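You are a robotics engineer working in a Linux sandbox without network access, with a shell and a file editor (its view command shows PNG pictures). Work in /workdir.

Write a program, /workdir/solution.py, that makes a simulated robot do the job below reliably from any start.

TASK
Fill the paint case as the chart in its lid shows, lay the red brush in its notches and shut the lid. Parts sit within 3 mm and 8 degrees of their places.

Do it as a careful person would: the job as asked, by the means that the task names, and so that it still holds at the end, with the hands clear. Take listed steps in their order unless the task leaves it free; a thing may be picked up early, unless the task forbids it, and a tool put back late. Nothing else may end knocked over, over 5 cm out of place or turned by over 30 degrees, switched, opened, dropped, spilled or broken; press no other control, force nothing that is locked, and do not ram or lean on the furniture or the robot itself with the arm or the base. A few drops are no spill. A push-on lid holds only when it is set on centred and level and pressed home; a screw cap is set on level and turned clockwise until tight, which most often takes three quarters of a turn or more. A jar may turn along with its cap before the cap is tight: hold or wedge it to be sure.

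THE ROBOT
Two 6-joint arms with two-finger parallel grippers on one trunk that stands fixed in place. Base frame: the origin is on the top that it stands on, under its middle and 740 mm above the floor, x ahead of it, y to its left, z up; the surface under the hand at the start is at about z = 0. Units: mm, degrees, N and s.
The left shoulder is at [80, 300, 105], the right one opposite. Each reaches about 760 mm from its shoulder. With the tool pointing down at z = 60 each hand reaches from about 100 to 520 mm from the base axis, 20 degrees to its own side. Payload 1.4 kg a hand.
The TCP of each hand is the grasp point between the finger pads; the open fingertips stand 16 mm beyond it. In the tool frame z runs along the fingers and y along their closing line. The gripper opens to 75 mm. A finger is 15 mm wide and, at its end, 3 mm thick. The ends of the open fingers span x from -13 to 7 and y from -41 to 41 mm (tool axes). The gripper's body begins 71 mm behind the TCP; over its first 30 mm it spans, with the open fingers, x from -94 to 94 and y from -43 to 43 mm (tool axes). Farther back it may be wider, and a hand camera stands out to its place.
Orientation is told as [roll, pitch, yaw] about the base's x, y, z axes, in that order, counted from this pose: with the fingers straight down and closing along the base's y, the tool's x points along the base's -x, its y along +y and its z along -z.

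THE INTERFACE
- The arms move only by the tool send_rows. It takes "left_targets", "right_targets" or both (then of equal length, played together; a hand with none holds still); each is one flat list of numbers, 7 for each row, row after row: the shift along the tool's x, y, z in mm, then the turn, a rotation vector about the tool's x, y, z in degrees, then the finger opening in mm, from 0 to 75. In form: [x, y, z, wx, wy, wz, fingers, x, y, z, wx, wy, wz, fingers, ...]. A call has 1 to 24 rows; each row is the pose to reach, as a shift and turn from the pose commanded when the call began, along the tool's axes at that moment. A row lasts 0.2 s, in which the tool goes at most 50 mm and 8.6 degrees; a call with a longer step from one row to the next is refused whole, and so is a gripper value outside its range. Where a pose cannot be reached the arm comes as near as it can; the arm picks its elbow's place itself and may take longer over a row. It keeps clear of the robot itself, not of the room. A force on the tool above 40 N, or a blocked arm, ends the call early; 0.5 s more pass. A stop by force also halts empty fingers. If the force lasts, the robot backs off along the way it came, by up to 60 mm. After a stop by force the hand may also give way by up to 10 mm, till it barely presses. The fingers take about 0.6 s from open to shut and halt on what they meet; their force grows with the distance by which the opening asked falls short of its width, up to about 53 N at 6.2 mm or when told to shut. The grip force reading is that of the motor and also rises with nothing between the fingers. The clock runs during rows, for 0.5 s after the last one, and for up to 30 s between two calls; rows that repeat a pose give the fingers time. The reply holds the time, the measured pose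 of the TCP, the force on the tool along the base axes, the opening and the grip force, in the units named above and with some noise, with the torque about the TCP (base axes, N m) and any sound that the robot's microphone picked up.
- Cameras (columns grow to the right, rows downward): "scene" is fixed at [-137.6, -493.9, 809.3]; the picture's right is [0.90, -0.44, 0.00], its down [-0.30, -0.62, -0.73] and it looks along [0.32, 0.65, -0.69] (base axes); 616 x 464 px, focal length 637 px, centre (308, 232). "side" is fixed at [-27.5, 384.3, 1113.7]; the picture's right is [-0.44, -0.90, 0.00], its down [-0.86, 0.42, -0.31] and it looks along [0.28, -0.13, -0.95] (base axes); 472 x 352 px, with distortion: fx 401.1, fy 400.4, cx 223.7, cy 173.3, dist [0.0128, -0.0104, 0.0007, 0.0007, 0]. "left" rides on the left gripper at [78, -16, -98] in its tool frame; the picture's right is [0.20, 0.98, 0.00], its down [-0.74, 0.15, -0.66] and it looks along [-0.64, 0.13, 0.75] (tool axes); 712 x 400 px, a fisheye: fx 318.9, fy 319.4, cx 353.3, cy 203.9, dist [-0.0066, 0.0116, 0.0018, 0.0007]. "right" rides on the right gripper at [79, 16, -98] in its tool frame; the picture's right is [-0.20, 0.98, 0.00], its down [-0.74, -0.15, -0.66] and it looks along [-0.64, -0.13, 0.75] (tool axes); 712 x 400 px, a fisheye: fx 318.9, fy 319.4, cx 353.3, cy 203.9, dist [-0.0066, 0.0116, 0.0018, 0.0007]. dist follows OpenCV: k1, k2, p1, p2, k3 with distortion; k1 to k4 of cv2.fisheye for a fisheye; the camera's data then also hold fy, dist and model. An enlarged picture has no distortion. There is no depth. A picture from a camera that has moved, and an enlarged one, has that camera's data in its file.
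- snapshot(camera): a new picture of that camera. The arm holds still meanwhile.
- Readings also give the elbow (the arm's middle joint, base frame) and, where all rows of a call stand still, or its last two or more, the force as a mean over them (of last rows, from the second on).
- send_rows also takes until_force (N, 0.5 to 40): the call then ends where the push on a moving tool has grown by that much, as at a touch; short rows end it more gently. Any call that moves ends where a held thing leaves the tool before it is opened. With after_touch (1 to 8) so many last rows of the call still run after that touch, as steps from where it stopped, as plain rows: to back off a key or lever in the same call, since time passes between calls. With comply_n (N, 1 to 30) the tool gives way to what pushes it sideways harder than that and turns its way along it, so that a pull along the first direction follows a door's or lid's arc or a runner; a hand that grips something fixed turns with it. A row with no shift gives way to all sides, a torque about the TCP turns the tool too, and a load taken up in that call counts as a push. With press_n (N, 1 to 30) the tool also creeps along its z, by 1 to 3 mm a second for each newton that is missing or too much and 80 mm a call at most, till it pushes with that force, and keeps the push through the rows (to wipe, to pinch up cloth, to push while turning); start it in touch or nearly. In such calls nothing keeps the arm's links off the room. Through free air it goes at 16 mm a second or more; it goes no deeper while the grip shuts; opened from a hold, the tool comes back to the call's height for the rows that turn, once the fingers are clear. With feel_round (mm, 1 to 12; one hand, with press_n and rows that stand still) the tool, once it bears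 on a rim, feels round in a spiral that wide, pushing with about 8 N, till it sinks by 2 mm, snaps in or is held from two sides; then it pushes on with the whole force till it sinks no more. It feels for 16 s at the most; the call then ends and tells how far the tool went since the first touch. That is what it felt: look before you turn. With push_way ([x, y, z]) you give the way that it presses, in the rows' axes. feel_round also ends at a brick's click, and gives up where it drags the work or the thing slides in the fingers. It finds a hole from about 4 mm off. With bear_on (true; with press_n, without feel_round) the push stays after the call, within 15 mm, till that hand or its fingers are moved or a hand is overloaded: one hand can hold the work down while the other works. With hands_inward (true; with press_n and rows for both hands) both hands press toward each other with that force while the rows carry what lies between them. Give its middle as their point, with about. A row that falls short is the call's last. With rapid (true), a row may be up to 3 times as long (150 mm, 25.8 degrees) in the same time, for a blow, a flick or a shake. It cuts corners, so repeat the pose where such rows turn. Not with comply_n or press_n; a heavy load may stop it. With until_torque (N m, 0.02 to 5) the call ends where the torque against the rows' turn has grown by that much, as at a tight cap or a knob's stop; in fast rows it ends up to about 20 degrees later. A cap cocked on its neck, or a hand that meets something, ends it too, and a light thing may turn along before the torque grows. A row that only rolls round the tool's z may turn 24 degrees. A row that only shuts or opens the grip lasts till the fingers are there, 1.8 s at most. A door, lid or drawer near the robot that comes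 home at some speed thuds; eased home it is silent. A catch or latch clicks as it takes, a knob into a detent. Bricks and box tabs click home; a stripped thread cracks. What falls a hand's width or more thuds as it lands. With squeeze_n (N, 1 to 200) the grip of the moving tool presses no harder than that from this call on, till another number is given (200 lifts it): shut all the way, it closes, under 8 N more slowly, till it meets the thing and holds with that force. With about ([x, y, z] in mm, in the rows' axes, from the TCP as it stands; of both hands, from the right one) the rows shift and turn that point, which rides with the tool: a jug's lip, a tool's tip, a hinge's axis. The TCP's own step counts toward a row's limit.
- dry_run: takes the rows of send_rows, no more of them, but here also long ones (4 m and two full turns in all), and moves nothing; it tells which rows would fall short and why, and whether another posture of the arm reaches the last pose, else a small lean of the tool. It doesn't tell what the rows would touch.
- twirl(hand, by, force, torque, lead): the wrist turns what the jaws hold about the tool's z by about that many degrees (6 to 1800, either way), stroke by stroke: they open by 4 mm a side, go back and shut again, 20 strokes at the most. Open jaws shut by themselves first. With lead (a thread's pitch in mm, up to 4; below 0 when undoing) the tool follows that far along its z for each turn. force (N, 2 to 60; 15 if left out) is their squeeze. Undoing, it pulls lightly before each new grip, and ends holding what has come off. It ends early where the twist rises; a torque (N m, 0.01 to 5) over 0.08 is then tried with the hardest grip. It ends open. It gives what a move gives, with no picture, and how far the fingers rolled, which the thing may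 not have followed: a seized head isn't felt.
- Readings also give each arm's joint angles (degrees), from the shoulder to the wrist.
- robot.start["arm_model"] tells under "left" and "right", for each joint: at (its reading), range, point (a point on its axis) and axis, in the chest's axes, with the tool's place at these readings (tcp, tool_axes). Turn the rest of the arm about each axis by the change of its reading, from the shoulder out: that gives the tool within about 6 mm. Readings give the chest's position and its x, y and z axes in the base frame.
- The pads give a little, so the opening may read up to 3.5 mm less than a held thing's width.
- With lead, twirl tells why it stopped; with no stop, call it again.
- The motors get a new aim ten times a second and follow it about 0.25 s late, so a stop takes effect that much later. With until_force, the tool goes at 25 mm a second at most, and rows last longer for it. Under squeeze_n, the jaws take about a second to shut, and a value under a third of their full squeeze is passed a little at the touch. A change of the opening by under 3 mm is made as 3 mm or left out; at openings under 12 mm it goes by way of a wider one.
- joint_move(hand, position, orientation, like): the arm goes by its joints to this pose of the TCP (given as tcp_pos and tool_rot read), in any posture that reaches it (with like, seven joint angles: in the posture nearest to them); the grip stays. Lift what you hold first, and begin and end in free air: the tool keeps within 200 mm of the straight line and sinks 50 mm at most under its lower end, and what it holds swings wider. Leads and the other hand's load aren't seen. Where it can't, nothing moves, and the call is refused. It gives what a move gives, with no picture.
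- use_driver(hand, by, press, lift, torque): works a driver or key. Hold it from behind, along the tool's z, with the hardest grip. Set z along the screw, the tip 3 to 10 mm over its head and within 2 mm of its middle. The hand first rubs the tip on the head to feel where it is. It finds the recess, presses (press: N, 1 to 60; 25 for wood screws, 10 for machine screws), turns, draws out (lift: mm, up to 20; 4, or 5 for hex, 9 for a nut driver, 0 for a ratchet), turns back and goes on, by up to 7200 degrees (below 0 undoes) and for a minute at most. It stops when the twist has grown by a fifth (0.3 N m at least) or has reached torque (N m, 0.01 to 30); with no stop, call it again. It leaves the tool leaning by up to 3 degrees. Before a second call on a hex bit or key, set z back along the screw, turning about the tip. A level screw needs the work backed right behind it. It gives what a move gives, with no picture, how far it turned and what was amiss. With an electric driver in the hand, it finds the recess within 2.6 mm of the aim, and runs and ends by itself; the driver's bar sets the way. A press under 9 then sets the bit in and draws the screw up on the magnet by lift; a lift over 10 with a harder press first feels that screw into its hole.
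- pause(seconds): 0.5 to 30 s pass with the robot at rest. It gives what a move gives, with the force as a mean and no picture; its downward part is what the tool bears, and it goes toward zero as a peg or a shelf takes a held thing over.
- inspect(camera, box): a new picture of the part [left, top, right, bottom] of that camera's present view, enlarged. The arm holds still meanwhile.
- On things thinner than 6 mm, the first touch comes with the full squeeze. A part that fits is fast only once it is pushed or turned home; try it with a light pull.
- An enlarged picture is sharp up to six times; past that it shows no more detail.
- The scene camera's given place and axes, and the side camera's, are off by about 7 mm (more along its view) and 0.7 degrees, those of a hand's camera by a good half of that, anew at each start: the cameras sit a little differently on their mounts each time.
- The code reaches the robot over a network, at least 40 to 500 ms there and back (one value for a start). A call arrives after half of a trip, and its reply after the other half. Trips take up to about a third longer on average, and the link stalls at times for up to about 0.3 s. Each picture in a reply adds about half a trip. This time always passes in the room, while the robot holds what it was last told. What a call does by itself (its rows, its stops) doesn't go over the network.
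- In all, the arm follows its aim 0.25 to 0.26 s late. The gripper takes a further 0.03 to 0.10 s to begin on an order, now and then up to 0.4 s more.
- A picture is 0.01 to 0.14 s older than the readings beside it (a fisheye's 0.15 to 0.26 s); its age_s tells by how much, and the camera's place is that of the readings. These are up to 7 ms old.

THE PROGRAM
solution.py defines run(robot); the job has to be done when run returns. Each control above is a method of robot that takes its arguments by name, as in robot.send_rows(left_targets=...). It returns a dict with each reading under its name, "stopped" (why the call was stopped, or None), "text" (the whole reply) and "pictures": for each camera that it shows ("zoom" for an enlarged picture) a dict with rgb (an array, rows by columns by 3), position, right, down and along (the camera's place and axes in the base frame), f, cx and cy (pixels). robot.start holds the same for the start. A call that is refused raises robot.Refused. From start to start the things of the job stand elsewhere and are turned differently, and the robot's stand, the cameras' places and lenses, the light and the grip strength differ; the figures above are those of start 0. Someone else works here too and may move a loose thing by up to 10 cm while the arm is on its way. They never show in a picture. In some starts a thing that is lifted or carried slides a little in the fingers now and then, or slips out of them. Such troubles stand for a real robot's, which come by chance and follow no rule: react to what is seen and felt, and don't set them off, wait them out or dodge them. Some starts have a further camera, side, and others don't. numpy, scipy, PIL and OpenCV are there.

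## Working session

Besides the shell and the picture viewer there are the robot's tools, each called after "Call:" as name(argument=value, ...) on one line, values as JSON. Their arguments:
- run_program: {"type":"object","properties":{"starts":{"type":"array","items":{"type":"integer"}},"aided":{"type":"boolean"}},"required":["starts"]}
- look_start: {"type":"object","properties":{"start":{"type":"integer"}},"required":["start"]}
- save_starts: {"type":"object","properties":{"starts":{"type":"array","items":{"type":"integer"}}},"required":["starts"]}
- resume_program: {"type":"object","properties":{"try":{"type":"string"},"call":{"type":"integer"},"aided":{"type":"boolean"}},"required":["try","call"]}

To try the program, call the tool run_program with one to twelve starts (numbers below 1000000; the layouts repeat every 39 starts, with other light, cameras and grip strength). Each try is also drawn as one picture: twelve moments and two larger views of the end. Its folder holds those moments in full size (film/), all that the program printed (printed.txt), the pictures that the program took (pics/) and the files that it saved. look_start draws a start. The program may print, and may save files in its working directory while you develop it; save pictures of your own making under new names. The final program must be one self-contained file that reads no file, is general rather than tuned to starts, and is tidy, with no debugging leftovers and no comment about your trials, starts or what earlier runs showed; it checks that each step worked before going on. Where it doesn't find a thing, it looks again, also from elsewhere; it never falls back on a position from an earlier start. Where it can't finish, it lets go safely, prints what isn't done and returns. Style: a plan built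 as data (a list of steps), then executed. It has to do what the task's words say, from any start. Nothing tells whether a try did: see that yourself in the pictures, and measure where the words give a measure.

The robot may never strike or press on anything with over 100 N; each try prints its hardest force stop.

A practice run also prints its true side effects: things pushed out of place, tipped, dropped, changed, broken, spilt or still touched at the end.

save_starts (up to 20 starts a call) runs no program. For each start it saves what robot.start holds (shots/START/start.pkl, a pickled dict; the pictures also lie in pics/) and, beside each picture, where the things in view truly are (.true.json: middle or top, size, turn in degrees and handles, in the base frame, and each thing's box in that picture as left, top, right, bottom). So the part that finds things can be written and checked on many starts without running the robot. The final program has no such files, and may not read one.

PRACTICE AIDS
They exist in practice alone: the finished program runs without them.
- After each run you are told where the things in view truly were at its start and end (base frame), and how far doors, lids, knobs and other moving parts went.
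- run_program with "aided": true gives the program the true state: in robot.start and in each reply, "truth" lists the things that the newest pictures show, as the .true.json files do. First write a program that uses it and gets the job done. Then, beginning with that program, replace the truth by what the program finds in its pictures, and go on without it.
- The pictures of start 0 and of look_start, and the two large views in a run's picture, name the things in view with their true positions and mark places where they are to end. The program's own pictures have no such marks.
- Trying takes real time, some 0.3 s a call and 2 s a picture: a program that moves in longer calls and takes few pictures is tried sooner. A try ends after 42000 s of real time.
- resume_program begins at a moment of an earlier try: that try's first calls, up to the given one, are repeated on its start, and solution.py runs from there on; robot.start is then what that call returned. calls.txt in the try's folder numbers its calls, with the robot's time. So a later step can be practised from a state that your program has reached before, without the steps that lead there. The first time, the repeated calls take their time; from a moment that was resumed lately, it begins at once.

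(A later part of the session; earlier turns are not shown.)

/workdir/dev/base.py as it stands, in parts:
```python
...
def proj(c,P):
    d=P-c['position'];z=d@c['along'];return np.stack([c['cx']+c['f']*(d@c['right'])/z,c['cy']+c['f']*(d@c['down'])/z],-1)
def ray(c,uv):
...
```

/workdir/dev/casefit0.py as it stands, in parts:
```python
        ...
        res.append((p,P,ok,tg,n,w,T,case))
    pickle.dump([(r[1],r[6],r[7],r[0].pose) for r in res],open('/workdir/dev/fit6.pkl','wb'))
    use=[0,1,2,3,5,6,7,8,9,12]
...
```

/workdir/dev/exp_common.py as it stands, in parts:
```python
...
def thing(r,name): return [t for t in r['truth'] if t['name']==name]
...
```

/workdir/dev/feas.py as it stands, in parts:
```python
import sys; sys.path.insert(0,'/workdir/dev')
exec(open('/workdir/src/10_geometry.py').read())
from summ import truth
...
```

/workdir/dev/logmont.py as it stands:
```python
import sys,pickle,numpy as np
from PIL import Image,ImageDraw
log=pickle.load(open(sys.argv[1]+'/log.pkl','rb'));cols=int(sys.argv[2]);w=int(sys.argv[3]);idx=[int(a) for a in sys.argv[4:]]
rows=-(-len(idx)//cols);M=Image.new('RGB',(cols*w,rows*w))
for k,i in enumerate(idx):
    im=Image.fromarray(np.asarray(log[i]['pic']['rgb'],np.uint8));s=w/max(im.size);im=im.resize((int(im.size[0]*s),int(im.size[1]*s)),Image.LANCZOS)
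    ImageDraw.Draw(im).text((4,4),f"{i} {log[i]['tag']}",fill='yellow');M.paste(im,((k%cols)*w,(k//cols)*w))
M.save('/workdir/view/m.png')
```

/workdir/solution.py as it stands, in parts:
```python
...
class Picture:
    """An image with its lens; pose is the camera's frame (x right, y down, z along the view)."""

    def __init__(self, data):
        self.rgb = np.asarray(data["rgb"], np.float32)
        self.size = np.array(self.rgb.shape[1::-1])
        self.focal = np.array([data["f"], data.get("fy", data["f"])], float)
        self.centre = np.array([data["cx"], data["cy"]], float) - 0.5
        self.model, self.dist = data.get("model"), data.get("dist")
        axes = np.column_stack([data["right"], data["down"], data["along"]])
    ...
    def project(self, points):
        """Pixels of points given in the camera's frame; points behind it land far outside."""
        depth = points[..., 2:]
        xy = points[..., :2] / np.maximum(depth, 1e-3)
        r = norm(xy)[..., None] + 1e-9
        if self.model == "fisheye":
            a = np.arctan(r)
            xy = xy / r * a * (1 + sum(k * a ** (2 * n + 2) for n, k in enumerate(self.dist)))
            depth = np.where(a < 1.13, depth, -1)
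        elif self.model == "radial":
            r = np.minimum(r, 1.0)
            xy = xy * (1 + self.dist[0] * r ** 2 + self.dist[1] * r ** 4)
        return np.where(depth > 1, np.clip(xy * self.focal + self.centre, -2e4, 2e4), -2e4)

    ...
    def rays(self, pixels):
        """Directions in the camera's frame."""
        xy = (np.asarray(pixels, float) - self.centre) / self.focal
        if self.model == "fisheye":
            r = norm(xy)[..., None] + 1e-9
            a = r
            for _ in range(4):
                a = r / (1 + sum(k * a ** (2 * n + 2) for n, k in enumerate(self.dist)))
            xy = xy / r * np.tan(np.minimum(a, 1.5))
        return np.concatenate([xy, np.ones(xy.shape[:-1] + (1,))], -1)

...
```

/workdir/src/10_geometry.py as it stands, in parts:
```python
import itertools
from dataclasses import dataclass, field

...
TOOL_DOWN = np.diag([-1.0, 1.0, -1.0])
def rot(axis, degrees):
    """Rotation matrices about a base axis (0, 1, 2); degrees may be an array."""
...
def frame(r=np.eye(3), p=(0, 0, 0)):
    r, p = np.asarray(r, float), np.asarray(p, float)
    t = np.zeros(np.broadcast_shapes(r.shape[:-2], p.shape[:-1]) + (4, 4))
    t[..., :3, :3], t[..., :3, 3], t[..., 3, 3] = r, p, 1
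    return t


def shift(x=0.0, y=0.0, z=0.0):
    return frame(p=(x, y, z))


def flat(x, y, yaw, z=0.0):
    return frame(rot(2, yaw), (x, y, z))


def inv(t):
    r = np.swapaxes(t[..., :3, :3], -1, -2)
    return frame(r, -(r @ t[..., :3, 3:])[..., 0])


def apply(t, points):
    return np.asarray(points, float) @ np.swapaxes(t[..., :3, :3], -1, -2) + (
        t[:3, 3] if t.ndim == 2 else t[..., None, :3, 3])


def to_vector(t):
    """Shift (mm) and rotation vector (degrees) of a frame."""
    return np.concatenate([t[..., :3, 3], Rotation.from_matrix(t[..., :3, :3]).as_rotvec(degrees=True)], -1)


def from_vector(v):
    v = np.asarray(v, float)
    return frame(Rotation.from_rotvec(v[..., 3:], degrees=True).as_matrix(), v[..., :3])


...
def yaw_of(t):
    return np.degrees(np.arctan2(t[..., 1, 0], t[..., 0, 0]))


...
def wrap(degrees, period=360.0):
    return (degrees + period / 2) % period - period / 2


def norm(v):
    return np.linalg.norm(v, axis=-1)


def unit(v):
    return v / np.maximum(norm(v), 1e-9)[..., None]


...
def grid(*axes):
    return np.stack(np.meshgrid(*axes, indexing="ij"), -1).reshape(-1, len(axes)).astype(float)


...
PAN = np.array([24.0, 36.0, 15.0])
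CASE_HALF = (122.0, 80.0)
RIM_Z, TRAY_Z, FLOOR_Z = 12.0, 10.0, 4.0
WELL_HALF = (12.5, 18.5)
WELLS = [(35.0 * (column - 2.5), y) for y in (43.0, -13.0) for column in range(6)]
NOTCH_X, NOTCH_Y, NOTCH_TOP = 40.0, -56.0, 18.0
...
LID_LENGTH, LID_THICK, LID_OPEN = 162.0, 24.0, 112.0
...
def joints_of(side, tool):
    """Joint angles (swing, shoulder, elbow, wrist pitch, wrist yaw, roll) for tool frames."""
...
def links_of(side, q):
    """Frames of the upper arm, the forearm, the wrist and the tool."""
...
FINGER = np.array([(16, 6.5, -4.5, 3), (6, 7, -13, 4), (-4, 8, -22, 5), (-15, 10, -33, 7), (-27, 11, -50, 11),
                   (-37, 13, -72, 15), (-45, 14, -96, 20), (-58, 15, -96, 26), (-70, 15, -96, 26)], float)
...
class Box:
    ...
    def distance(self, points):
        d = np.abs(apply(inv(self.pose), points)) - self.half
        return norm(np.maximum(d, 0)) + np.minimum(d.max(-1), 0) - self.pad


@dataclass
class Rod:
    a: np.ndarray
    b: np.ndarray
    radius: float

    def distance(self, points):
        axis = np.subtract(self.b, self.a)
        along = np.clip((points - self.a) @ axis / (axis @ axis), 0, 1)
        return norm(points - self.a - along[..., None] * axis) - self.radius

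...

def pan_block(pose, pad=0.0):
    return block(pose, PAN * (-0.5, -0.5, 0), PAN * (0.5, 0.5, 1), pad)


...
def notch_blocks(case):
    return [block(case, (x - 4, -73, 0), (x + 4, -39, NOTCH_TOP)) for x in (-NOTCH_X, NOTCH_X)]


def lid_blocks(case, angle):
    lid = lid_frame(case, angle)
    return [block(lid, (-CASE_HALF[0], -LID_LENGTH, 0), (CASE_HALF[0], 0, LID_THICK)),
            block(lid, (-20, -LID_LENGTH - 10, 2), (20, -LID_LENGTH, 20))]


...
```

View /workdir/view/m.png

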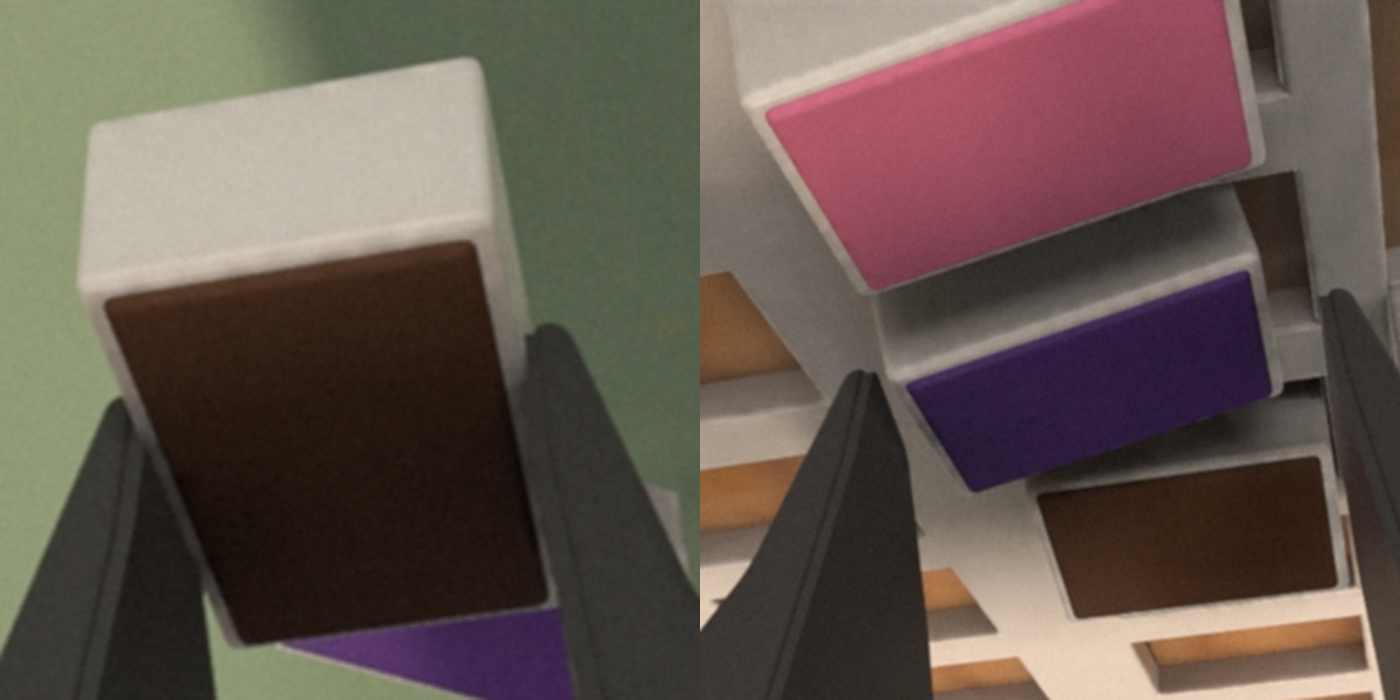

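```bash
cd /workdir
python3 - <<'E'
import pickle
exec(open('src/10_geometry.py').read())
np.set_printoptions(precision=2,suppress=True,linewidth=200)
log=pickle.load(open('runs/009_start6/log.pkl','rb'));F=pickle.load(open('dev/fit6.pkl','rb'))
for i in range(14,38):
    P,T,case,cam=F[i];Tt=case@inv(P)@inv(cam)@T
    c=log[i]['cmd']['right'];qc=joints_of('right',c);qr=joints_of('right',T);qt=joints_of('right',Tt)
    if i==14: q0=qc;d0=qt-qr;p0=Tt[:3,3]-c[:3,3]
    print(i,'cmd',qc-q0,'read-cmd',qr-qc,'true-read',qt-qr-d0,'tip',Tt[:3,3]-c[:3,3]-p0)
print(q0,d0)
E
```

```text
14 cmd [0. 0. 0. 0. 0. 0.] read-cmd [ 0.23 -0.17  0.01 -0.15  0.38  0.09] true-read [0. 0. 0. 0. 0. 0.] tip [0. 0. 0.]
15 cmd [-0.05  0.08 -0.12  0.04  0.01 -0.05] read-cmd [ 0.26 -0.23  0.15 -0.24  0.39  0.01] true-read [ 0.02 -0.06  0.03  0.   -0.01 -0.01] tip [-0.44 -0.13  0.09]
16 cmd [-0.1   0.16 -0.25  0.08  0.01 -0.1 ] read-cmd [ 0.27 -0.24  0.17 -0.18  0.47  0.04] true-read [ 0.02 -0.06  0.04 -0.   -0.02 -0.01] tip [-0.94 -0.14  0.03]
17 cmd [-0.15  0.24 -0.38  0.12  0.02 -0.15] read-cmd [ 0.23 -0.39  0.18  0.07  0.51 -0.18] true-read [-0.27  0.37 -0.84  0.9   0.3   0.54] tip [-0.44 -1.45  1.87]
18 cmd [-0.25  0.4  -0.63  0.2   0.03 -0.25] read-cmd [ 0.23 -0.3   0.18 -0.03  0.52 -0.28] true-read [-0.11 -0.09 -0.01  0.18 -0.05  0.63] tip [-0.71 -1.5   0.77]
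19 cmd [-0.35  0.56 -0.88  0.28  0.04 -0.35] read-cmd [ 0.16 -0.29  0.07  0.14  0.59 -0.25] true-read [-0.12 -0.23  0.19 -0.04 -0.14  0.46] tip [-0.3  -2.01  1.31]
20 cmd [-0.3   0.48 -0.76  0.24  0.03 -0.3 ] read-cmd [ 0.11 -0.21 -0.06  0.18  0.6  -0.29] true-read [-0.12 -0.22  0.17 -0.02 -0.13  0.45] tip [ 0.21 -2.01  1.32]
21 cmd [-0.25  0.4  -0.63  0.2   0.03 -0.25] read-cmd [ 0.05 -0.21  0.02  0.02  0.67 -0.37] true-read [-0.08 -0.26  0.32 -0.21 -0.24  0.48] tip [ 0.67 -1.92  0.66]
22 cmd [-0.2   0.32 -0.5   0.16  0.02 -0.2 ] read-cmd [ 0.06 -0.04 -0.17  0.11  0.6  -0.35] true-read [-0.11 -0.29  0.4  -0.27 -0.23  0.45] tip [ 1.05 -1.96  0.12]
23 cmd [-0.15  0.24 -0.38  0.12  0.02 -0.15] read-cmd [ 0.07  0.02 -0.23  0.12  0.6  -0.34] true-read [-0.15 -0.24  0.34 -0.22 -0.19  0.44] tip [ 1.31 -1.87 -0.05]
24 cmd [-0.05  0.08 -0.12  0.04  0.01 -0.05] read-cmd [ 0.07  0.04 -0.12 -0.01  0.6  -0.34] true-read [-0.24 -0.07 -0.02  0.01 -0.13  0.38] tip [ 2.06 -1.81 -0.3 ]
25 cmd [ 0.05 -0.08  0.12 -0.04 -0.01  0.05] read-cmd [ 0.06  0.16 -0.16 -0.05  0.69 -0.44] true-read [-0.36  0.22 -0.57  0.64  0.16  0.33] tip [ 1.87 -1.9  -0.61]
26 cmd [ 0.1   0.01 -0.02  0.02 -0.01  0.1 ] read-cmd [ 0.    0.06  0.03 -0.14  0.7  -0.49] true-read [-0.35  0.2  -0.5   0.58  0.21  0.31] tip [ 1.62 -2.42 -0.94]
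27 cmd [ 0.14  0.1  -0.16  0.08 -0.02  0.14] read-cmd [-0.03 -0.05  0.18 -0.19  0.7  -0.53] true-read [-0.36  0.25 -0.57  0.65  0.23  0.3 ] tip [ 1.59 -2.92 -0.8 ]
28 cmd [ 0.19  0.19 -0.31  0.14 -0.02  0.19] read-cmd [ 0.06 -0.09  0.15  0.13  0.63 -0.31] true-read [-0.52  0.63 -1.23  1.2   0.56  0.16] tip [ 0.97 -3.22 -0.18]
29 cmd [ 0.23  0.28 -0.45  0.2  -0.03  0.23] read-cmd [ 0.09 -0.22  0.14  0.55  0.66 -0.35] true-read [-0.69  1.14 -2.13  2.01  0.95  0.04] tip [-0.04 -4.05  1.17]
30 cmd [ 0.32  0.47 -0.74  0.32 -0.04  0.32] read-cmd [ 0.07 -0.12 -0.01  0.89  0.68 -0.23] true-read [-0.74  1.15 -2.21  2.12  0.91  0.08] tip [-0.22 -4.96  1.4 ]
31 cmd [ 0.41  0.65 -1.03  0.44 -0.05  0.41] read-cmd [ 0.08 -0.37  0.33  0.79  0.68 -0.22] true-read [-0.82  1.25 -2.38  2.29  1.02  0.04] tip [-0.73 -5.87  1.69]
32 cmd [ 0.37  0.56 -0.89  0.38 -0.04  0.37] read-cmd [ 0.13 -0.17 -0.01  1.02  0.61 -0.16] true-read [-0.76  1.23 -2.33  2.24  0.97  0.07] tip [-0.72 -5.22  1.72]
33 cmd [ 0.32  0.47 -0.74  0.32 -0.04  0.32] read-cmd [ 0.13 -0.14 -0.02  0.86  0.59 -0.18] true-read [-0.69  1.16 -2.15  2.05  0.9   0.1 ] tip [-0.46 -4.48  1.16]
34 cmd [ 0.28  0.37 -0.6   0.26 -0.03  0.28] read-cmd [ 0.18 -0.06 -0.12  0.89  0.59 -0.13] true-read [-0.68  1.18 -2.18  2.06  0.91  0.1 ] tip [-0.58 -3.88  1.07]
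35 cmd [ 0.23  0.28 -0.45  0.2  -0.03  0.23] read-cmd [ 0.18 -0.   -0.05  0.56  0.63 -0.05] true-read [-0.58  0.96 -1.83  1.76  0.75  0.13] tip [-0.31 -2.94  0.39]
36 cmd [ 0.14  0.1  -0.16  0.08 -0.02  0.14] read-cmd [ 0.23  0.17 -0.35  0.69  0.62  0.  ] true-read [-0.58  0.99 -1.87  1.8   0.8   0.11] tip [-0.25 -2.01  0.48]
37 cmd [ 0.05 -0.08  0.12 -0.04 -0.01  0.05] read-cmd [ 0.21  0.21 -0.2   0.14  0.66 -0.07] true-read [-0.46  0.8  -1.55  1.51  0.59  0.21] tip [ 0.55 -0.75 -0.52]
[47.55 33.83 77.75 62.02 -7.71 50.12] [ 1.84 -0.62  2.08 -3.05 -3.33  2.46]
```

```bash
cd /workdir && python3 - <<'E'
import pickle
exec(open('src/10_geometry.py').read())
np.set_printoptions(precision=2,suppress=True,linewidth=200)
F=pickle.load(open('dev/fit6.pkl','rb'))
log=pickle.load(open('runs/009_start6/log.pkl','rb'))
use=[0,1,2,3,4,5,6,7,8,9,10,11,12,13,14]
def res(v,show=False):
    out=[]
    for i in use:
        P,T,case,cam=F[i];q=joints_of('right',T)
        C=links_of('right',q+v[:6])[3]@inv(T)@cam@from_vector(v[6:12])
        e=to_vector(inv(case@flat(*v[12:15]))@C@P)
        e2=to_vector(shift(0,0,0)@inv(C@inv(cam)@T)@case@flat(*v[12:15])@inv(P)@inv(cam)@T)
        if show: print(i,e2,q)
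        out.append(e2/[2,2,2,.6,.6,.6])
    return np.r_[np.concatenate(out),v/[1,1,1,2,2,2,2,2,4,.3,.3,.3,1,1,1]]
s=least_squares(res,np.zeros(15),loss='soft_l1');print(s.x);res(s.x,True)
print('raw');res(np.zeros(15),True)
E
```

```text
[ 0.18  0.45  0.37 -1.04 -1.51  1.49  5.06 -1.81 -3.59 -0.25 -0.08 -0.19 -0.05 -0.08  0.02]
0 [ 0.89  0.12  0.16  0.08 -0.07 -0.16] [ 54.54  39.42  59.8   80.48 -12.06 -38.3 ]
1 [ 1.1  -0.83  0.48  0.56  0.3  -0.6 ] [45.48 19.48 84.14 69.23 -0.68 56.51]
2 [ 0.33  0.35 -0.55  0.06  0.16 -0.07] [ 39.81  27.26  91.86  63.26  13.83 108.68]
3 [-0.77  0.8  -0.04  0.1  -0.25  0.08] [ 49.82  35.12  63.65  83.56  -9.68 -38.11]
4 [ 0.65 -1.41  0.95  0.13  0.43 -0.28] [ 59.42  30.3   74.35  61.8  -11.43  57.05]
5 [-0.85  0.68 -0.44 -0.04 -0.42  0.22] [46.1  30.65 73.6  82.53 -4.27 28.71]
6 [-0.87 -0.21 -0.58  0.06 -0.06  0.18] [ 47.45  31.94  69.83  80.93  10.06 101.43]
7 [-0.07  0.96 -0.62 -0.01 -0.21  0.01] [45.88 39.77 66.14 80.22 11.86 66.24]
8 [ 1.33  0.49 -0.52 -0.04  0.02 -0.12] [ 36.31  19.89  91.97  71.16  13.2  104.3 ]
9 [ 0.59  0.17  0.5   0.11 -0.12  0.42] [ 49.04  26.43  72.45  80.94 -10.17 -45.43]
10 [-1.73  0.36  0.02  0.1  -0.06  0.28] [ 56.58  37.16  62.08  84.46   2.02 114.51]
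11 [-0.01  0.33 -0.2   0.26 -0.09  0.04] [48.99 30.88 77.29 74.47  9.31 54.34]
12 [-0.71  0.14 -0.12  0.25  0.09 -0.03] [ 42.06  20.85  95.27  58.93   6.04 -31.94]
13 [-0.59 -0.32  0.45  0.08  0.05  0.21] [ 58.02  42.37  57.14  83.41 -16.51  68.47]
14 [ 2.5   0.36  1.04 -0.53 -2.06 -0.34] [47.78 33.66 77.77 61.87 -7.32 50.21]
raw
0 [2.02 3.33 2.38 1.66 0.45 1.13] [ 54.54  39.42  59.8   80.48 -12.06 -38.3 ]
1 [-0.71  5.9   4.26  1.41 -1.26  0.67] [45.48 19.48 84.14 69.23 -0.68 56.51]
2 [-1.09  9.99  3.1  -0.38 -1.41  1.13] [ 39.81  27.26  91.86  63.26  13.83 108.68]
3 [0.25 3.5  2.09 1.69 0.27 1.35] [ 49.82  35.12  63.65  83.56  -9.68 -38.11]
4 [ 0.14  5.36  4.84  0.94 -1.14  1.02] [ 59.42  30.3   74.35  61.8  -11.43  57.05]
5 [-3.02  6.19  2.89  1.42 -1.58  1.48] [46.1  30.65 73.6  82.53 -4.27 28.71]
6 [-2.11  9.95  3.35 -0.21 -1.7   1.39] [ 47.45  31.94  69.83  80.93  10.06 101.43]
7 [-2.91  8.33  3.61  0.65 -1.89  1.22] [45.88 39.77 66.14 80.22 11.86 66.24]
8 [-0.16 10.46  3.02 -0.37 -1.6   1.08] [ 36.31  19.89  91.97  71.16  13.2  104.3 ]
9 [2.22 2.78 2.29 1.59 0.57 1.7 ] [ 49.04  26.43  72.45  80.94 -10.17 -45.43]
10 [-1.36 11.09  3.77 -0.51 -1.55  1.53] [ 56.58  37.16  62.08  84.46   2.02 114.51]
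11 [-2.63  6.58  3.78  1.2  -1.64  1.26] [48.99 30.88 77.29 74.47  9.31 54.34]
12 [1.94 2.61 2.09 1.87 0.5  1.19] [ 42.06  20.85  95.27  58.93   6.04 -31.94]
13 [-1.27  8.46  4.11  0.6  -1.66  1.53] [ 58.02  42.37  57.14  83.41 -16.51  68.47]
14 [ 1.61  6.63  4.99  0.48 -3.58  0.91] [47.78 33.66 77.77 61.87 -7.32 50.21]
```

```bash
cd /workdir
python3 - <<'E'
import pickle,numpy as np
np.set_printoptions(precision=3,suppress=True,linewidth=200)
def table(rgb):
    a=np.asarray(rgb,float)[::4,::4].reshape(-1,3)+2;L=np.log(a);u=L[:,1]-L[:,0];v=L[:,1]-L[:,2]
    m=(u+v>0.3)&(u>0.0)&(a[:,1]>70)
    return m.mean(),np.median(a[m],0),np.percentile(u[m],[10,50,90]),np.percentile(v[m],[10,50,90])
log=pickle.load(open('runs/011_start9/log.pkl','rb'))
for i in (0,4,5,6,7,11,15,17,18,22,25,28): print(i,log[i]['tag'],*table(log[i]['pic']['rgb']))
for n in range(0,39,4):
    s=pickle.load(open(f'shots/{n}/start.pkl','rb'))
    for c in ('scene','side','right'): print(n,c,*table(s['pictures'][c]['rgb']))
E
```

```text
0 above 0.5035664688801919 [129. 141. 110.] [0.062 0.084 0.105] [0.214 0.243 0.264]
4 lifted 0.41184825148339854 [131. 142. 111.] [0.059 0.08  0.105] [0.215 0.247 0.264]
5 hover 0.026038378992551445 [135. 144. 108.] [0.049 0.063 0.072] [0.261 0.276 0.292]
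6 low 0.00883726802171443 [129. 137. 103.] [0.031 0.057 0.068] [0.262 0.28  0.297]
7 low wide 0.2450448175735387 [144. 154. 119.] [0.042 0.069 0.088] [0.237 0.257 0.276]
11 above 0.4930564322686529 [142. 153. 118.] [0.053 0.075 0.113] [0.216 0.254 0.272]
15 lifted 0.451994697639187 [122. 131. 102.] [0.053 0.076 0.118] [0.217 0.256 0.277]
17 low 0.019126372932710516 [142. 153. 117.] [0.053 0.07  0.83 ] [0.251 0.269 1.089]
18 low wide 0.09323317762908724 [134.5 145.  112. ] [0.056 0.074 1.179] [0.049 0.255 0.283]
22 above 0.4016222699154147 [133. 143. 109.] [0.053 0.069 0.091] [0.244 0.265 0.281]
25 shut 0.4418318394142154 [125. 134. 103.] [0.053 0.073 0.118] [0.215 0.255 0.275]
28 low 0.057473803812649917 [139. 148. 114.] [0.053 0.066 0.085] [0.242 0.262 0.288]
0 scene 0.30597850425436635 [111. 127. 101.] [0.101 0.126 0.155] [0.193 0.22  0.245]
0 side 0.4423151001540832 [110. 127. 103.] [0.118 0.143 0.166] [0.184 0.214 0.233]
0 right 0.3748314606741573 [ 94. 107.  86.] [0.095 0.127 0.152] [0.198 0.223 0.264]
4 scene 0.18976712942230184 [ 87. 100.  82.] [0.103 0.132 0.156] [0.176 0.202 0.24 ]
4 side 0.31500385208012327 [ 94. 107.  87.] [0.09  0.125 0.157] [0.184 0.218 0.243]
4 right 0.34269662921348315 [ 93. 109.  92.] [0.124 0.163 0.186] [0.151 0.172 0.207]
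8 scene 0.30944917151813706 [ 90. 102.  81.] [0.085 0.122 0.148] [0.201 0.233 0.261]
8 side 0.31452234206471497 [ 91. 104.  83.] [0.108 0.132 0.154] [0.2   0.223 0.25 ]
8 right 0.3514044943820225 [ 93. 106.  84.] [0.11  0.135 0.156] [0.199 0.228 0.257]
12 scene 0.31874160322436185 [108. 119.  93.] [0.065 0.095 0.116] [0.225 0.249 0.267]
12 side 0.21224961479198767 [ 94. 106.  85.] [0.103 0.127 0.151] [0.2   0.223 0.248]
12 right 0.44842696629213485 [111. 125.  96.] [0.089 0.112 0.137] [0.237 0.258 0.285]
16 scene 0.24876847290640394 [ 95. 108.  85.] [0.097 0.121 0.145] [0.221 0.246 0.268]
16 side 0.43191448382126346 [113. 125. 100.] [0.082 0.101 0.118] [0.211 0.225 0.238]
16 right 0.4150561797752809 [103. 114.  88.] [0.078 0.102 0.125] [0.233 0.251 0.274]
20 scene 0.1635691894312584 [ 96. 107.  85.] [0.071 0.104 0.137] [0.188 0.223 0.253]
20 side 0.37750385208012327 [103. 114.  88.] [0.081 0.101 0.117] [0.235 0.254 0.282]
20 right 0.3493258426966292 [81. 95. 78.] [0.126 0.156 0.177] [0.167 0.195 0.229]
24 scene 0.21518137035378415 [ 99. 114.  93.] [0.107 0.136 0.167] [0.174 0.204 0.231]
24 side 0.13694144838212635 [102. 111.  88.] [0.06  0.087 0.115] [0.204 0.234 0.26 ]
24 right 0.4035955056179775 [ 92. 107.  87.] [0.116 0.154 0.186] [0.169 0.202 0.24 ]
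28 scene 0.2896887595163457 [ 88. 100.  81.] [0.104 0.129 0.153] [0.187 0.209 0.234]
28 side 0.38530431432973805 [100. 111.  86.] [0.079 0.106 0.139] [0.236 0.259 0.275]
28 right 0.3576404494382022 [ 99. 112.  89.] [0.079 0.113 0.139] [0.201 0.23  0.265]
32 scene 0.2319189431258397 [108. 122.  98.] [0.09  0.116 0.149] [0.186 0.22  0.248]
32 side 0.0914869029275809 [ 91. 107.  91.] [0.137 0.165 0.194] [0.134 0.165 0.198]
32 right 0.3611797752808989 [102. 116.  95.] [0.098 0.127 0.152] [0.166 0.193 0.231]
36 scene 0.19127854903716973 [81. 93. 74.] [0.105 0.14  0.177] [0.194 0.241 0.275]
36 side 0.3686440677966102 [104. 123. 100.] [0.143 0.163 0.187] [0.182 0.211 0.239]
36 right 0.3492134831460674 [79. 89. 71.] [0.082 0.119 0.15 ] [0.195 0.232 0.273]
```

```bash
cd /workdir && cat > src/30_picture.py <<'E'


# ---------------------------------------------------------------------------
# Pictures
# ---------------------------------------------------------------------------

TABLE_TINT = np.exp([-0.12, 0.0, -0.22])
GREEN, WOOD, WHITE, OTHER, RED = range(5)


def ramp(value, zero, one):
    return np.clip((value - zero) / (one - zero), 0, 1)


def tints(rgb):
    """Greenness and warmth of colours: the sum and the difference of log(G/B) and log(G/R)."""
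    r, g, b = np.moveaxis(np.log(rgb + 3), -1, 0)
    return 2 * g - r - b, r - b


def table_gain(rgb, fallback):
    """Channel gains that give the table top its known tint, which takes the camera's colour cast out."""
    pixels = cv2.blur(rgb, (3, 3))[::4, ::4].reshape(-1, 3)
    green, warm = tints(pixels)
    table = (np.abs(green - 0.33) < 0.07) & (np.abs(warm - 0.1) < 0.22) & (pixels[:, 1] > 50)
    if table.mean() < 0.1:
        return fallback
    return (TABLE_TINT / np.median(pixels[table] / pixels[table, 1:2], 0)).astype(np.float32)


class Picture:
    """An image with its lens; pose is the camera's frame (x right, y down, z along the view)."""

    def __init__(self, data, gain=np.ones(3, np.float32)):
        rgb = np.asarray(data["rgb"], np.float32)
        self.gain = table_gain(rgb, gain)
        self.rgb = rgb * self.gain
        self.size = np.array(self.rgb.shape[1::-1])
        self.focal = np.array([data["f"], data.get("fy", data["f"])], float)
        self.centre = np.array([data["cx"], data["cy"]], float) - 0.5
        self.model, self.dist = data.get("model"), data.get("dist")
        axes = np.column_stack([data["right"], data["down"], data["along"]])
        self.pose = frame(Rotation.from_matrix(axes).as_matrix(), data["position"])
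        self.hidden = np.zeros(self.rgb.shape[:2], np.uint8)

    @cached_property
    def kinds(self):
        """For each pixel, from 0 to 1: how much it looks like the table, wood, white, not the table, red."""
        rgb = cv2.GaussianBlur(self.rgb, (0, 0), 0.8)
        green, warm = tints(rgb)
        table = ramp(np.abs(green - 0.34), 0.17, 0.1) * ramp(np.abs(warm - 0.1), 0.36, 0.24)
        wood = ramp(warm, 0.42, 0.6) * ramp(warm, 2.0, 1.6) * ramp(green, -0.35, -0.2) * ramp(green, 0.6, 0.4)
        white = ramp(np.abs(green), 0.22, 0.14) * ramp(np.abs(warm - 0.12), 0.5, 0.35) * ramp(rgb[..., 1], 50, 75)
        red = ramp(green, -0.4, -0.7) * ramp(warm, 0.5, 0.8)
        return np.stack([table, wood, white, 1 - table, red])

    def project(self, points):
        """Pixels of points given in the camera's frame; points behind it land far outside."""
        depth = points[..., 2:]
        xy = points[..., :2] / np.maximum(depth, 1e-3)
        if self.model == "fisheye":
            r = norm(xy)[..., None] + 1e-9
            a = np.arctan(r)
            xy = xy / r * a * (1 + sum(k * a ** (2 * n + 2) for n, k in enumerate(self.dist)))
            depth = np.where(a < 1.13, depth, -1)
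        elif self.model == "radial":
            r = np.minimum(norm(xy)[..., None], 1.0)
            xy = xy * (1 + self.dist[0] * r ** 2 + self.dist[1] * r ** 4)
        return np.where(depth > 1, np.clip(xy * self.focal + self.centre, -2e4, 2e4), -2e4)

    def pixels(self, points):
        return self.project(apply(inv(self.pose), points))

    def rays(self, pixels):
        """Directions in the camera's frame."""
        xy = (np.asarray(pixels, float) - self.centre) / self.focal
        if self.model == "fisheye":
            r = norm(xy)[..., None] + 1e-9
            a = r
            for _ in range(4):
                a = r / (1 + sum(k * a ** (2 * n + 2) for n, k in enumerate(self.dist)))
            xy = xy / r * np.tan(np.minimum(a, 1.5))
        return np.concatenate([xy, np.ones(xy.shape[:-1] + (1,))], -1)

    def on_plane(self, pixels, z):
        d = self.rays(pixels) @ self.pose[:3, :3].T
        return self.pose[:3, 3] + d * ((z - self.pose[2, 3]) / np.minimum(d[..., 2:], -1e-3))

    def shows(self, pixels, border=2):
        inside = ((pixels >= border) & (pixels < self.size - 1 - border)).all(-1)
        at = np.where(inside[..., None], pixels, 0).astype(int)
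        return inside & (self.hidden[at[..., 1], at[..., 0]] == 0)

    def sample(self, pixels, image=None):
        image = self.rgb if image is None else image
        at = np.asarray(pixels, np.float32).reshape(-1, 2)
        padded = np.zeros((len(at) // 1024 * 1024 + 1024, 2), np.float32)
        padded[:len(at)] = at
        values = cv2.remap(image, padded.reshape(-1, 1024, 2), None, cv2.INTER_LINEAR, borderMode=cv2.BORDER_REPLICATE)
        return values.reshape((-1,) + image.shape[2:])[:len(at)].reshape(np.shape(pixels)[:-1] + image.shape[2:])

    def hide(self, points, grow=0):
        """Mark what a convex body covers as hidden; its points are given in the camera's frame."""
        pixels = self.project(points[points[:, 2] > 12])
        pixels = pixels[(np.abs(pixels) < 1.9e4).all(1)]
        if len(pixels) > 2:
            hull = cv2.convexHull(np.round(pixels).astype(np.int32))
            cv2.fillConvexPoly(self.hidden, hull, 1)
            if grow:
                cv2.polylines(self.hidden, [hull], True, 1, 2 * int(np.ceil(grow)))

    def eye(self, pose):
        """The camera's place in the frame of a thing."""
        return (inv(pose) @ self.pose)[:3, 3]


# ---------------------------------------------------------------------------
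# Rough search: a thing is a set of marks, rows of point, kind, gain if it matches and loss if not
# ---------------------------------------------------------------------------

def marks(points, kind, gain=1.0, loss=1.0):
    points = np.asarray(points, float).reshape(-1, 3)
    return np.hstack([points, np.tile((kind, gain, loss), (len(points), 1))])


def likeness(picture, poses, thing, seen=True):
    """For each pose in the base frame: the marks' score, and the most that those in view could score."""
    pixels = picture.project(apply(inv(picture.pose) @ poses, thing[:, :3]))
    shown = picture.shows(pixels, 0) & seen
    at = np.where(shown[..., None], pixels + 0.5, 0).astype(int)
    match = picture.kinds[thing[:, 3].astype(int), at[..., 1], at[..., 0]]
    return (shown * (match * (thing[:, 4] + thing[:, 5]) - thing[:, 5])).sum(-1), shown @ thing[:, 4]


def moves(reach, step, turn, turn_step):
    """Level shifts and turns that fill a disc and a fan."""
    def both_ways(limit, stride):
        return stride * np.arange(-int(limit / stride), int(limit / stride) + 1)
    x, y, yaw = grid(both_ways(reach, step), both_ways(reach, step), both_ways(turn, turn_step)).T
    return frame(rot(2, yaw), np.column_stack([x, y, 0 * x]))[np.hypot(x, y) <= 1.2 * reach]


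def seek(score, guess, stages, keep=1):
    """Search round the guess in ever finer stages of moves; the best poses, best first."""
    poses = guess.reshape(-1, 4, 4)
    for stage in stages:
        poses = (poses[:, None] @ stage).reshape(-1, 4, 4)
        values = np.concatenate([score(poses[k:k + 2000]) for k in range(0, len(poses), 2000)])
        stride = np.diff(np.unique(np.round(stage[:, 0, 3], 3)), append=np.inf)[0]
        best = []
        while len(best) < keep and values.max() > -np.inf:
            best.append(poses[values.argmax()])
            alike = np.abs(wrap(yaw_of(poses) - yaw_of(best[-1]))) < 25
            values[alike & (norm(poses[:, :2, 3] - best[-1][:2, 3]) < 2.5 * stride)] = -np.inf
        poses = np.array(best)
    return poses


# ---------------------------------------------------------------------------
# Fine fit: a thing is a set of edges, rows of point, direction, outward direction and kind
# ---------------------------------------------------------------------------

ANY_EDGE, WHITE_ENDS, WHITE_BEGINS, WOOD_ENDS = range(4)
EDGE_COLOURS = np.array([(0, 0, 0), (0.4, 0, -1.0), (0.25, 0.4, 0.35), (-0.8, 0.8, 0)], np.float32)


def edge_points(a, b, outward, step, kind):
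    """Rows along a straight edge, short of its ends."""
    a, b = np.asarray(a, float), np.asarray(b, float)
    count = max(2, int(round(norm(b - a) / step)))
    points = a + np.outer((np.arange(count) + 1.0) / (count + 1), b - a)
    return np.hstack([points, np.tile(np.r_[unit(b - a), outward, kind], (count, 1))])


def outline(low, high, radius, eye, step, kind):
    """Edges along the silhouette of a box with rounded edges."""
    centre, half = np.add(high, low) / 2, np.subtract(high, low) / 2 - radius
    rows = [np.zeros((0, 10))]
    for axis in range(3):
        along, first, second = np.roll(np.eye(3), -axis, 0)
        for u, v in itertools.product((first, -first), (second, -second)):
            middle = centre + (u + v) * half
            if ((eye - middle) @ u > radius) != ((eye - middle) @ v > radius) and half[axis] > step:
                outward = unit(np.cross(along, eye - middle))
                outward *= np.sign(outward @ (u + v))
                middle = middle + radius * outward
                rows.append(edge_points(middle - along * half, middle + along * half, outward, step, kind))
    return np.vstack(rows)


def find_edges(picture, pose, edges, reach):
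    """Search across the edges of a thing (pose: thing to camera). Gives pixels, normals and weights."""
    at = picture.project(apply(pose, edges[:, :3]))
    along = unit(picture.project(apply(pose, edges[:, :3] + 0.3 * edges[:, 3:6])) - at)
    outward = picture.project(apply(pose, edges[:, :3] + 0.3 * edges[:, 6:9])) - at
    normal = along[:, ::-1] * (-1, 1)
    normal *= np.sign((normal * outward).sum(1))[:, None]
    offsets = np.arange(-np.ceil(reach) - 3, np.ceil(reach) + 3.1, 0.5)
    across = at[:, None] + offsets[:, None] * normal[:, None]
    values = sum(picture.sample(across + k * along[:, None]) for k in (-1.5, 0, 1.5)) / 3
    slope = ndimage.gaussian_filter1d(values, 2.0, axis=1, order=1)
    kind = edges[:, 9].astype(int)
    strength = (slope * EDGE_COLOURS[kind][:, None]).sum(2)
    size = norm(slope) / 2
    strength = np.where((kind == ANY_EDGE)[:, None] | (kind == WHITE_BEGINS)[:, None] & (strength > 0), size, strength)
    inner = strength[:, 1:-1]
    peak = (inner >= strength[:, :-2]) & (inner > strength[:, 2:]) & (np.abs(offsets[1:-1]) <= reach + 0.5)
    score = np.where(peak, inner * np.exp(-0.5 * (offsets[1:-1] / reach) ** 2), 0)
    k, rows = score.argmax(1) + 1, np.arange(len(edges))
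    left, middle, right = strength[rows, k - 1], strength[rows, k], strength[rows, k + 1]
    nudge = np.clip(0.5 * (left - right) / np.minimum(left - 2 * middle + right, -1e-6), -1, 1)
    found = at + (offsets[k] + 0.5 * nudge)[:, None] * normal
    weight = ramp(middle / (values.max((1, 2)) + 20), 0.005, 0.015) * (score.max(1) > 0)
    return found, normal, np.where(picture.shows(at, 4), weight * picture.shows(found, 4), np.nan)


@dataclass
class Fit:
    pose: np.ndarray
    found: float = 0.0
    shown: int = 0
    covariance: np.ndarray = None

    @property
    def share(self):
        return self.found / max(self.shown, 1)


def fit_edges(picture, guess, edges_from, reaches, spread, prior=None):
    """Move a thing (base frame) till its edges lie on the picture's, held to the prior within the spread."""
    pose = inv(picture.pose) @ guess
    prior = pose if prior is None else inv(picture.pose) @ prior
    stiffness = np.diag(1 / np.square(spread))
    probes = from_vector(np.eye(6) * 0.01)
    for reach in reaches:
        edges = edges_from(inv(pose)[:3, 3])
        found, normal, weight = find_edges(picture, pose, edges, reach)
        shown = ~np.isnan(weight)
        points, found, normal, weight = edges[shown, :3], found[shown], normal[shown], weight[shown]
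        scale = max(0.7, reach / 2.5)

        def misses(p):
            return ((picture.project(apply(p, points)) - found) * normal).sum(-1)

        for _ in range(3):
            miss = misses(pose)
            slopes = (misses(pose @ probes) - miss).T / 0.01
            w = weight / (1 + (miss / scale) ** 2) ** 2 / scale ** 2
            information = slopes.T @ (slopes * w[:, None]) + stiffness
            pull = slopes.T @ (w * miss) + stiffness @ to_vector(inv(prior) @ pose)
            pose = pose @ from_vector(-np.linalg.solve(information, pull))
    return Fit(picture.pose @ pose, weight @ (np.abs(misses(pose)) < 1.2), len(points), np.linalg.inv(information))
E
sed -i 's/^from dataclasses import dataclass, field/from dataclasses import dataclass, field\nfrom functools import cached_property/' src/10_geometry.py
python3 - <<'E'
import re
s=open('/workdir/src/10_geometry.py').read()
s=s.replace('''        return norm(np.maximum(d, 0)) + np.minimum(d.max(-1), 0) - self.pad
''','''        return norm(np.maximum(d, 0)) + np.minimum(d.max(-1), 0) - self.pad

    def blocks(self, points, eye):
        """Whether the box stands between the points and the eye."""
        start, end = apply(inv(self.pose), points), apply(inv(self.pose), eye)
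        way = np.where(np.abs(end - start) < 1e-9, 1e-9, end - start)
        reach = (self.half + self.pad) * np.sign(way)
        enters, leaves = ((-reach - start) / way).max(-1), ((reach - start) / way).min(-1)
        return (enters < leaves) & (leaves > 0) & (enters < 1)

    def corners(self):
        return apply(self.pose, grid(*[(-1, 1)] * 3) * (self.half + self.pad))
''')
s=s.replace('''def pan_block(''','''def in_sight(points, eye, boxes):
    seen = np.ones(np.shape(points)[:-1], bool)
    for box in boxes:
        seen &= ~box.blocks(points, eye)
    return seen


def pan_block(''')
s=s.replace('''WELL_HALF = (12.5, 18.5)
''','''TRAY = (115.0, -39.0, 73.0)
WELL_HALF = (12.5, 18.5)
PAINT_HALF, PAINT_Z, PAN_ROUND = (10.5, 16.5), (14.0, 15.0), 1.0
''')
open('/workdir/src/10_geometry.py','w').write(s)
E
cat > src/40_models.py <<'E'


# ---------------------------------------------------------------------------
# How the things look
# ---------------------------------------------------------------------------

def pan_edges(eye):
    x, y = PAINT_HALF
    return np.vstack([outline((-x, -y, PAINT_Z[0]), (x, y, PAINT_Z[1]), 0.0, eye, 1.5, WHITE_BEGINS),
                      outline((-PAN[0] / 2, -PAN[1] / 2, 0), (PAN[0] / 2, PAN[1] / 2, PAINT_Z[0]), PAN_ROUND,
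                              eye, 1.5, ANY_EDGE)])


def seated_blocks(filled, pad):
    return [pan_block(shift(*WELLS[k], FLOOR_Z), pad) for k in filled]


def case_edges(filled, eye):
    """The edges of the white tray and the case's outline, as far as the eye sees them."""
    rows = []
    for k, (x, y) in enumerate(WELLS):
        if k not in filled:
            for inward in np.array([(1, 0, 0), (-1, 0, 0), (0, 1, 0), (0, -1, 0)]):
                half = np.r_[WELL_HALF, 0]
                middle, along = (x, y, TRAY_Z) - inward * half, np.cross(inward, (0, 0, 1)) * half
                top = edge_points(middle - along, middle + along, inward, 4, WHITE_ENDS)
                foot = top - np.r_[0, 0, TRAY_Z - FLOOR_Z, np.zeros(7)]
                mouth = foot[:, :3] + (eye - foot[:, :3]) * (TRAY_Z - FLOOR_Z) / (eye[2] - FLOOR_Z)
                rows += [top, foot[(np.abs(mouth[:, :2] - (x, y)) < np.subtract(WELL_HALF, 0.8)).all(1)]]
    side, front, back = TRAY
    for s in (-1, 1):
        z = RIM_Z if s * eye[0] > side else TRAY_Z
        rows.append(edge_points((s * side, front, z), (s * side, back, z), (s, 0, 0), 4, WHITE_ENDS))
    z = RIM_Z if eye[1] > back else TRAY_Z
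    rows.append(edge_points((-side, back, z), (side, back, z), (0, 1, 0), 4, WHITE_ENDS))
    z = FLOOR_Z if eye[1] < front else TRAY_Z
    rows.append(edge_points((-side, front, z), (side, front, z), (0, -1, 0), 4, WHITE_ENDS))
    rim = outline((-CASE_HALF[0], -CASE_HALF[1], 0), (*CASE_HALF, RIM_Z), 1.0, eye, 6, WOOD_ENDS)
    edges = np.vstack(rows + [rim[rim[:, 1] < CASE_HALF[1] - 5]])
    here = np.eye(4)
    covers = seated_blocks(filled, 1.5) + [Box(b.pose, b.half, 1.5) for b in notch_blocks(here)]
    return edges[in_sight(edges[:, :3], eye, covers + lid_blocks(here, LID_OPEN))]
E
cat > dev/lib.py <<'E'
import sys,glob,pickle,time,json,os
sys.path.insert(0,'/workdir/dev')
for f in sorted(glob.glob('/workdir/src/*.py')): exec(compile(open(f).read(),f,'exec'))
np.set_printoptions(precision=2,suppress=True,linewidth=190)
def rpose(r,h):
    a=r[h+'_tool_rot'];return frame(rot(2,a[2])@rot(1,a[1])@rot(0,a[0])@TOOL_DOWN,r[h+'_tcp_pos'])
def loadlog(run): return pickle.load(open(glob.glob(f'/workdir/runs/{run}*')[0]+'/log.pkl','rb'))
def hide_hand0(p,T,w,grow=20):
    C=inv(p.pose)@T
    for s in(1,-1):
        for a,b in zip(FINGER,FINGER[1:]):
            pts=np.array([(x,s*(w/2+y),z) for z,f,bk,t in(a,b) for x in(f,bk) for y in(0,t)]);p.hide(apply(C,pts),grow)
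    p.hide(apply(C,grid((-96,15),(-60,60),(-55,-75))),grow)
def draw(p,pts=(),scale=1):
    im=np.clip(p.rgb,0,255).astype(np.uint8).copy();im[p.hidden>0]=(im[p.hidden>0]*.6+(0,0,60)).astype(np.uint8)
    if scale!=1: im=cv2.resize(im,None,fx=scale,fy=scale,interpolation=cv2.INTER_CUBIC)
    for P,c in pts:
        for u in p.pixels(P):
            if (abs(u)<5000).all(): cv2.circle(im,tuple(np.round(((u+.5)*scale-.5)*16).astype(int).tolist()),20,c,-1,cv2.LINE_AA,4)
    return im
def show(ims,cols=3,w=500,out='/workdir/view/m.png'):
    ims=[cv2.resize(i,(w,int(i.shape[0]*w/i.shape[1])),interpolation=cv2.INTER_AREA) for i in ims];h=max(i.shape[0] for i in ims)
    M=np.zeros((h*-(-len(ims)//cols),w*cols,3),np.uint8)
    for k,i in enumerate(ims): M[(k//cols)*h:(k//cols)*h+i.shape[0],(k%cols)*w:(k%cols+1)*w]=i
    cv2.imwrite(out,M[...,::-1])
E
cat > dev/cal_case.py <<'E'
from lib import *
import lib
log=loadlog('009');F=pickle.load(open('/workdir/dev/fit6.pkl','rb'))
fits=[];ims=[]
for i in range(14):
    p=Picture(log[i]['pic']);P,T,case,cam=F[i];hide_hand0(p,T,75)
    t=time.time();f=fit_edges(p,p.pose@P,lambda e:case_edges([],e),(4,3,2,2),[9]*6)
    print(i,int(f.found),f.shown,to_vector(inv(p.pose@P)@f.pose),np.sqrt(np.diag(f.covariance)),'%.2f'%(time.time()-t))
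    E=case_edges([],p.eye(f.pose));pose=inv(p.pose)@f.pose
    found,n,w=find_edges(p,pose,E,4);ok=w>.5
    miss=((found-p.project(apply(pose,E[:,:3])))*n).sum(1)
    per=((p.project(apply(pose,E[:,:3]+E[:,6:9]*.1))-p.project(apply(pose,E[:,:3])))*n).sum(1)*10
    eye=p.eye(f.pose);far=((eye-E[:,:3])*E[:,6:9]).sum(1)>0
    fits.append(np.column_stack([E,miss/per,far])[ok]);ims.append(draw(p,[(apply(f.pose,E[ok,:3]),(255,0,0))]))
A=np.vstack(fits);well=(abs(A[:,0])<101)&(A[:,1]>-33)&(A[:,1]<63)
def rep(name,m):
    if m.sum(): print(name,m.sum(),np.percentile(A[m,10],[25,50,75]))
for z in(10,4):
  for far in(0,1):
    for ax in(6,7): rep(f'well z{z} far{far} ax{ax}',well&(abs(A[:,2]-z)<.1)&(A[:,11]==far)&(abs(A[:,ax])>.9))
for z in (4,10,12):
    t=~well&(A[:,9]==1)&(abs(A[:,2]-z)<.1)
    rep(f'side z{z}',t&(abs(A[:,6])>.9));rep(f'back z{z}',t&(A[:,7]>.9));rep(f'front z{z}',t&(A[:,7]<-.9))
for lo in(0,1):
    t=(A[:,9]==3)&((A[:,2]<6)==lo);rep(f'rim side low{lo}',t&(abs(A[:,4])>.9));rep(f'rim front low{lo}',t&(abs(A[:,3])>.9))
show(ims[:6])
E
cd dev && python3 cal_case.py
```

```text
0 496 601 [ 0.12  0.13  0.38  0.52 -0.11 -0.07] [0.05 0.04 0.12 0.1  0.06 0.03] 0.22
1 531 658 [-0.05  0.61 -0.08  0.35 -0.14 -0.03] [0.04 0.06 0.07 0.07 0.05 0.04] 0.17
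2 235 267 [-0.19  0.07  0.41  0.09 -0.05 -0.02] [0.06 0.08 0.1  0.14 0.09 0.05] 0.17
3 327 449 [-0.07  0.02 -0.14  0.32  0.12 -0.06] [0.04 0.03 0.14 0.16 0.1  0.03] 0.16
4 220 295 [-0.91 -0.12  0.66  0.27  0.28  0.21] [0.16 0.17 0.18 0.1  0.09 0.06] 0.16
5 508 607 [ 0.12  0.41 -0.12  0.61  0.11  0.06] [0.03 0.04 0.07 0.07 0.05 0.03] 0.12
6 286 390 [-0.46 -0.16  0.5  -0.19  0.14 -0.15] [0.17 0.09 0.17 0.16 0.11 0.07] 0.22
7 273 308 [-0.49  0.06  0.69  0.14  0.17  0.04] [0.09 0.05 0.17 0.14 0.13 0.04] 0.18
8 440 554 [ 0.08  0.02 -0.03  0.05 -0.05  0.02] [0.03 0.04 0.07 0.11 0.06 0.03] 0.15
9 395 482 [-0.06  0.26 -0.47  1.72 -0.19 -0.28] [0.05 0.03 0.14 0.15 0.09 0.03] 0.16
10 273 371 [-0.98  0.15  0.75  0.27  0.03  0.07] [0.29 0.09 0.21 0.13 0.12 0.07] 0.15
11 290 343 [ 0.21  0.7  -0.18  0.66 -0.23  0.12] [0.07 0.11 0.13 0.14 0.1  0.05] 0.16
12 394 477 [-0.06  0.2  -0.14  0.72 -0.11 -0.09] [0.04 0.04 0.09 0.08 0.04 0.03] 0.16
13 362 512 [-1.07 -0.28  0.75  0.04  0.23 -0.07] [0.14 0.08 0.11 0.07 0.04 0.04] 0.15
well z10 far0 ax6 1002 [-0.02  0.05  0.13]
well z10 far0 ax7 526 [-0.31 -0.15  0.03]
well z10 far1 ax6 927 [0.03 0.14 0.28]
well z10 far1 ax7 757 [0.07 0.31 0.57]
well z4 far1 ax6 802 [-1.4  -0.58 -0.32]
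well z4 far1 ax7 526 [-1.08 -0.46 -0.1 ]
front z4 219 [-0.42 -0.1  -0.03]
side z10 159 [-0.16 -0.03  0.14]
back z10 406 [0.22 0.31 0.43]
front z10 171 [-0.09 -0.04  0.06]
side z12 212 [0.09 0.38 0.66]
rim side low0 145 [-1.13 -0.75 -0.24]
rim front low0 96 [-1.56 -1.22 -0.78]
rim side low1 164 [-0.02  0.04  0.18]
rim front low1 67 [-0.99 -0.79 -0.37]
```

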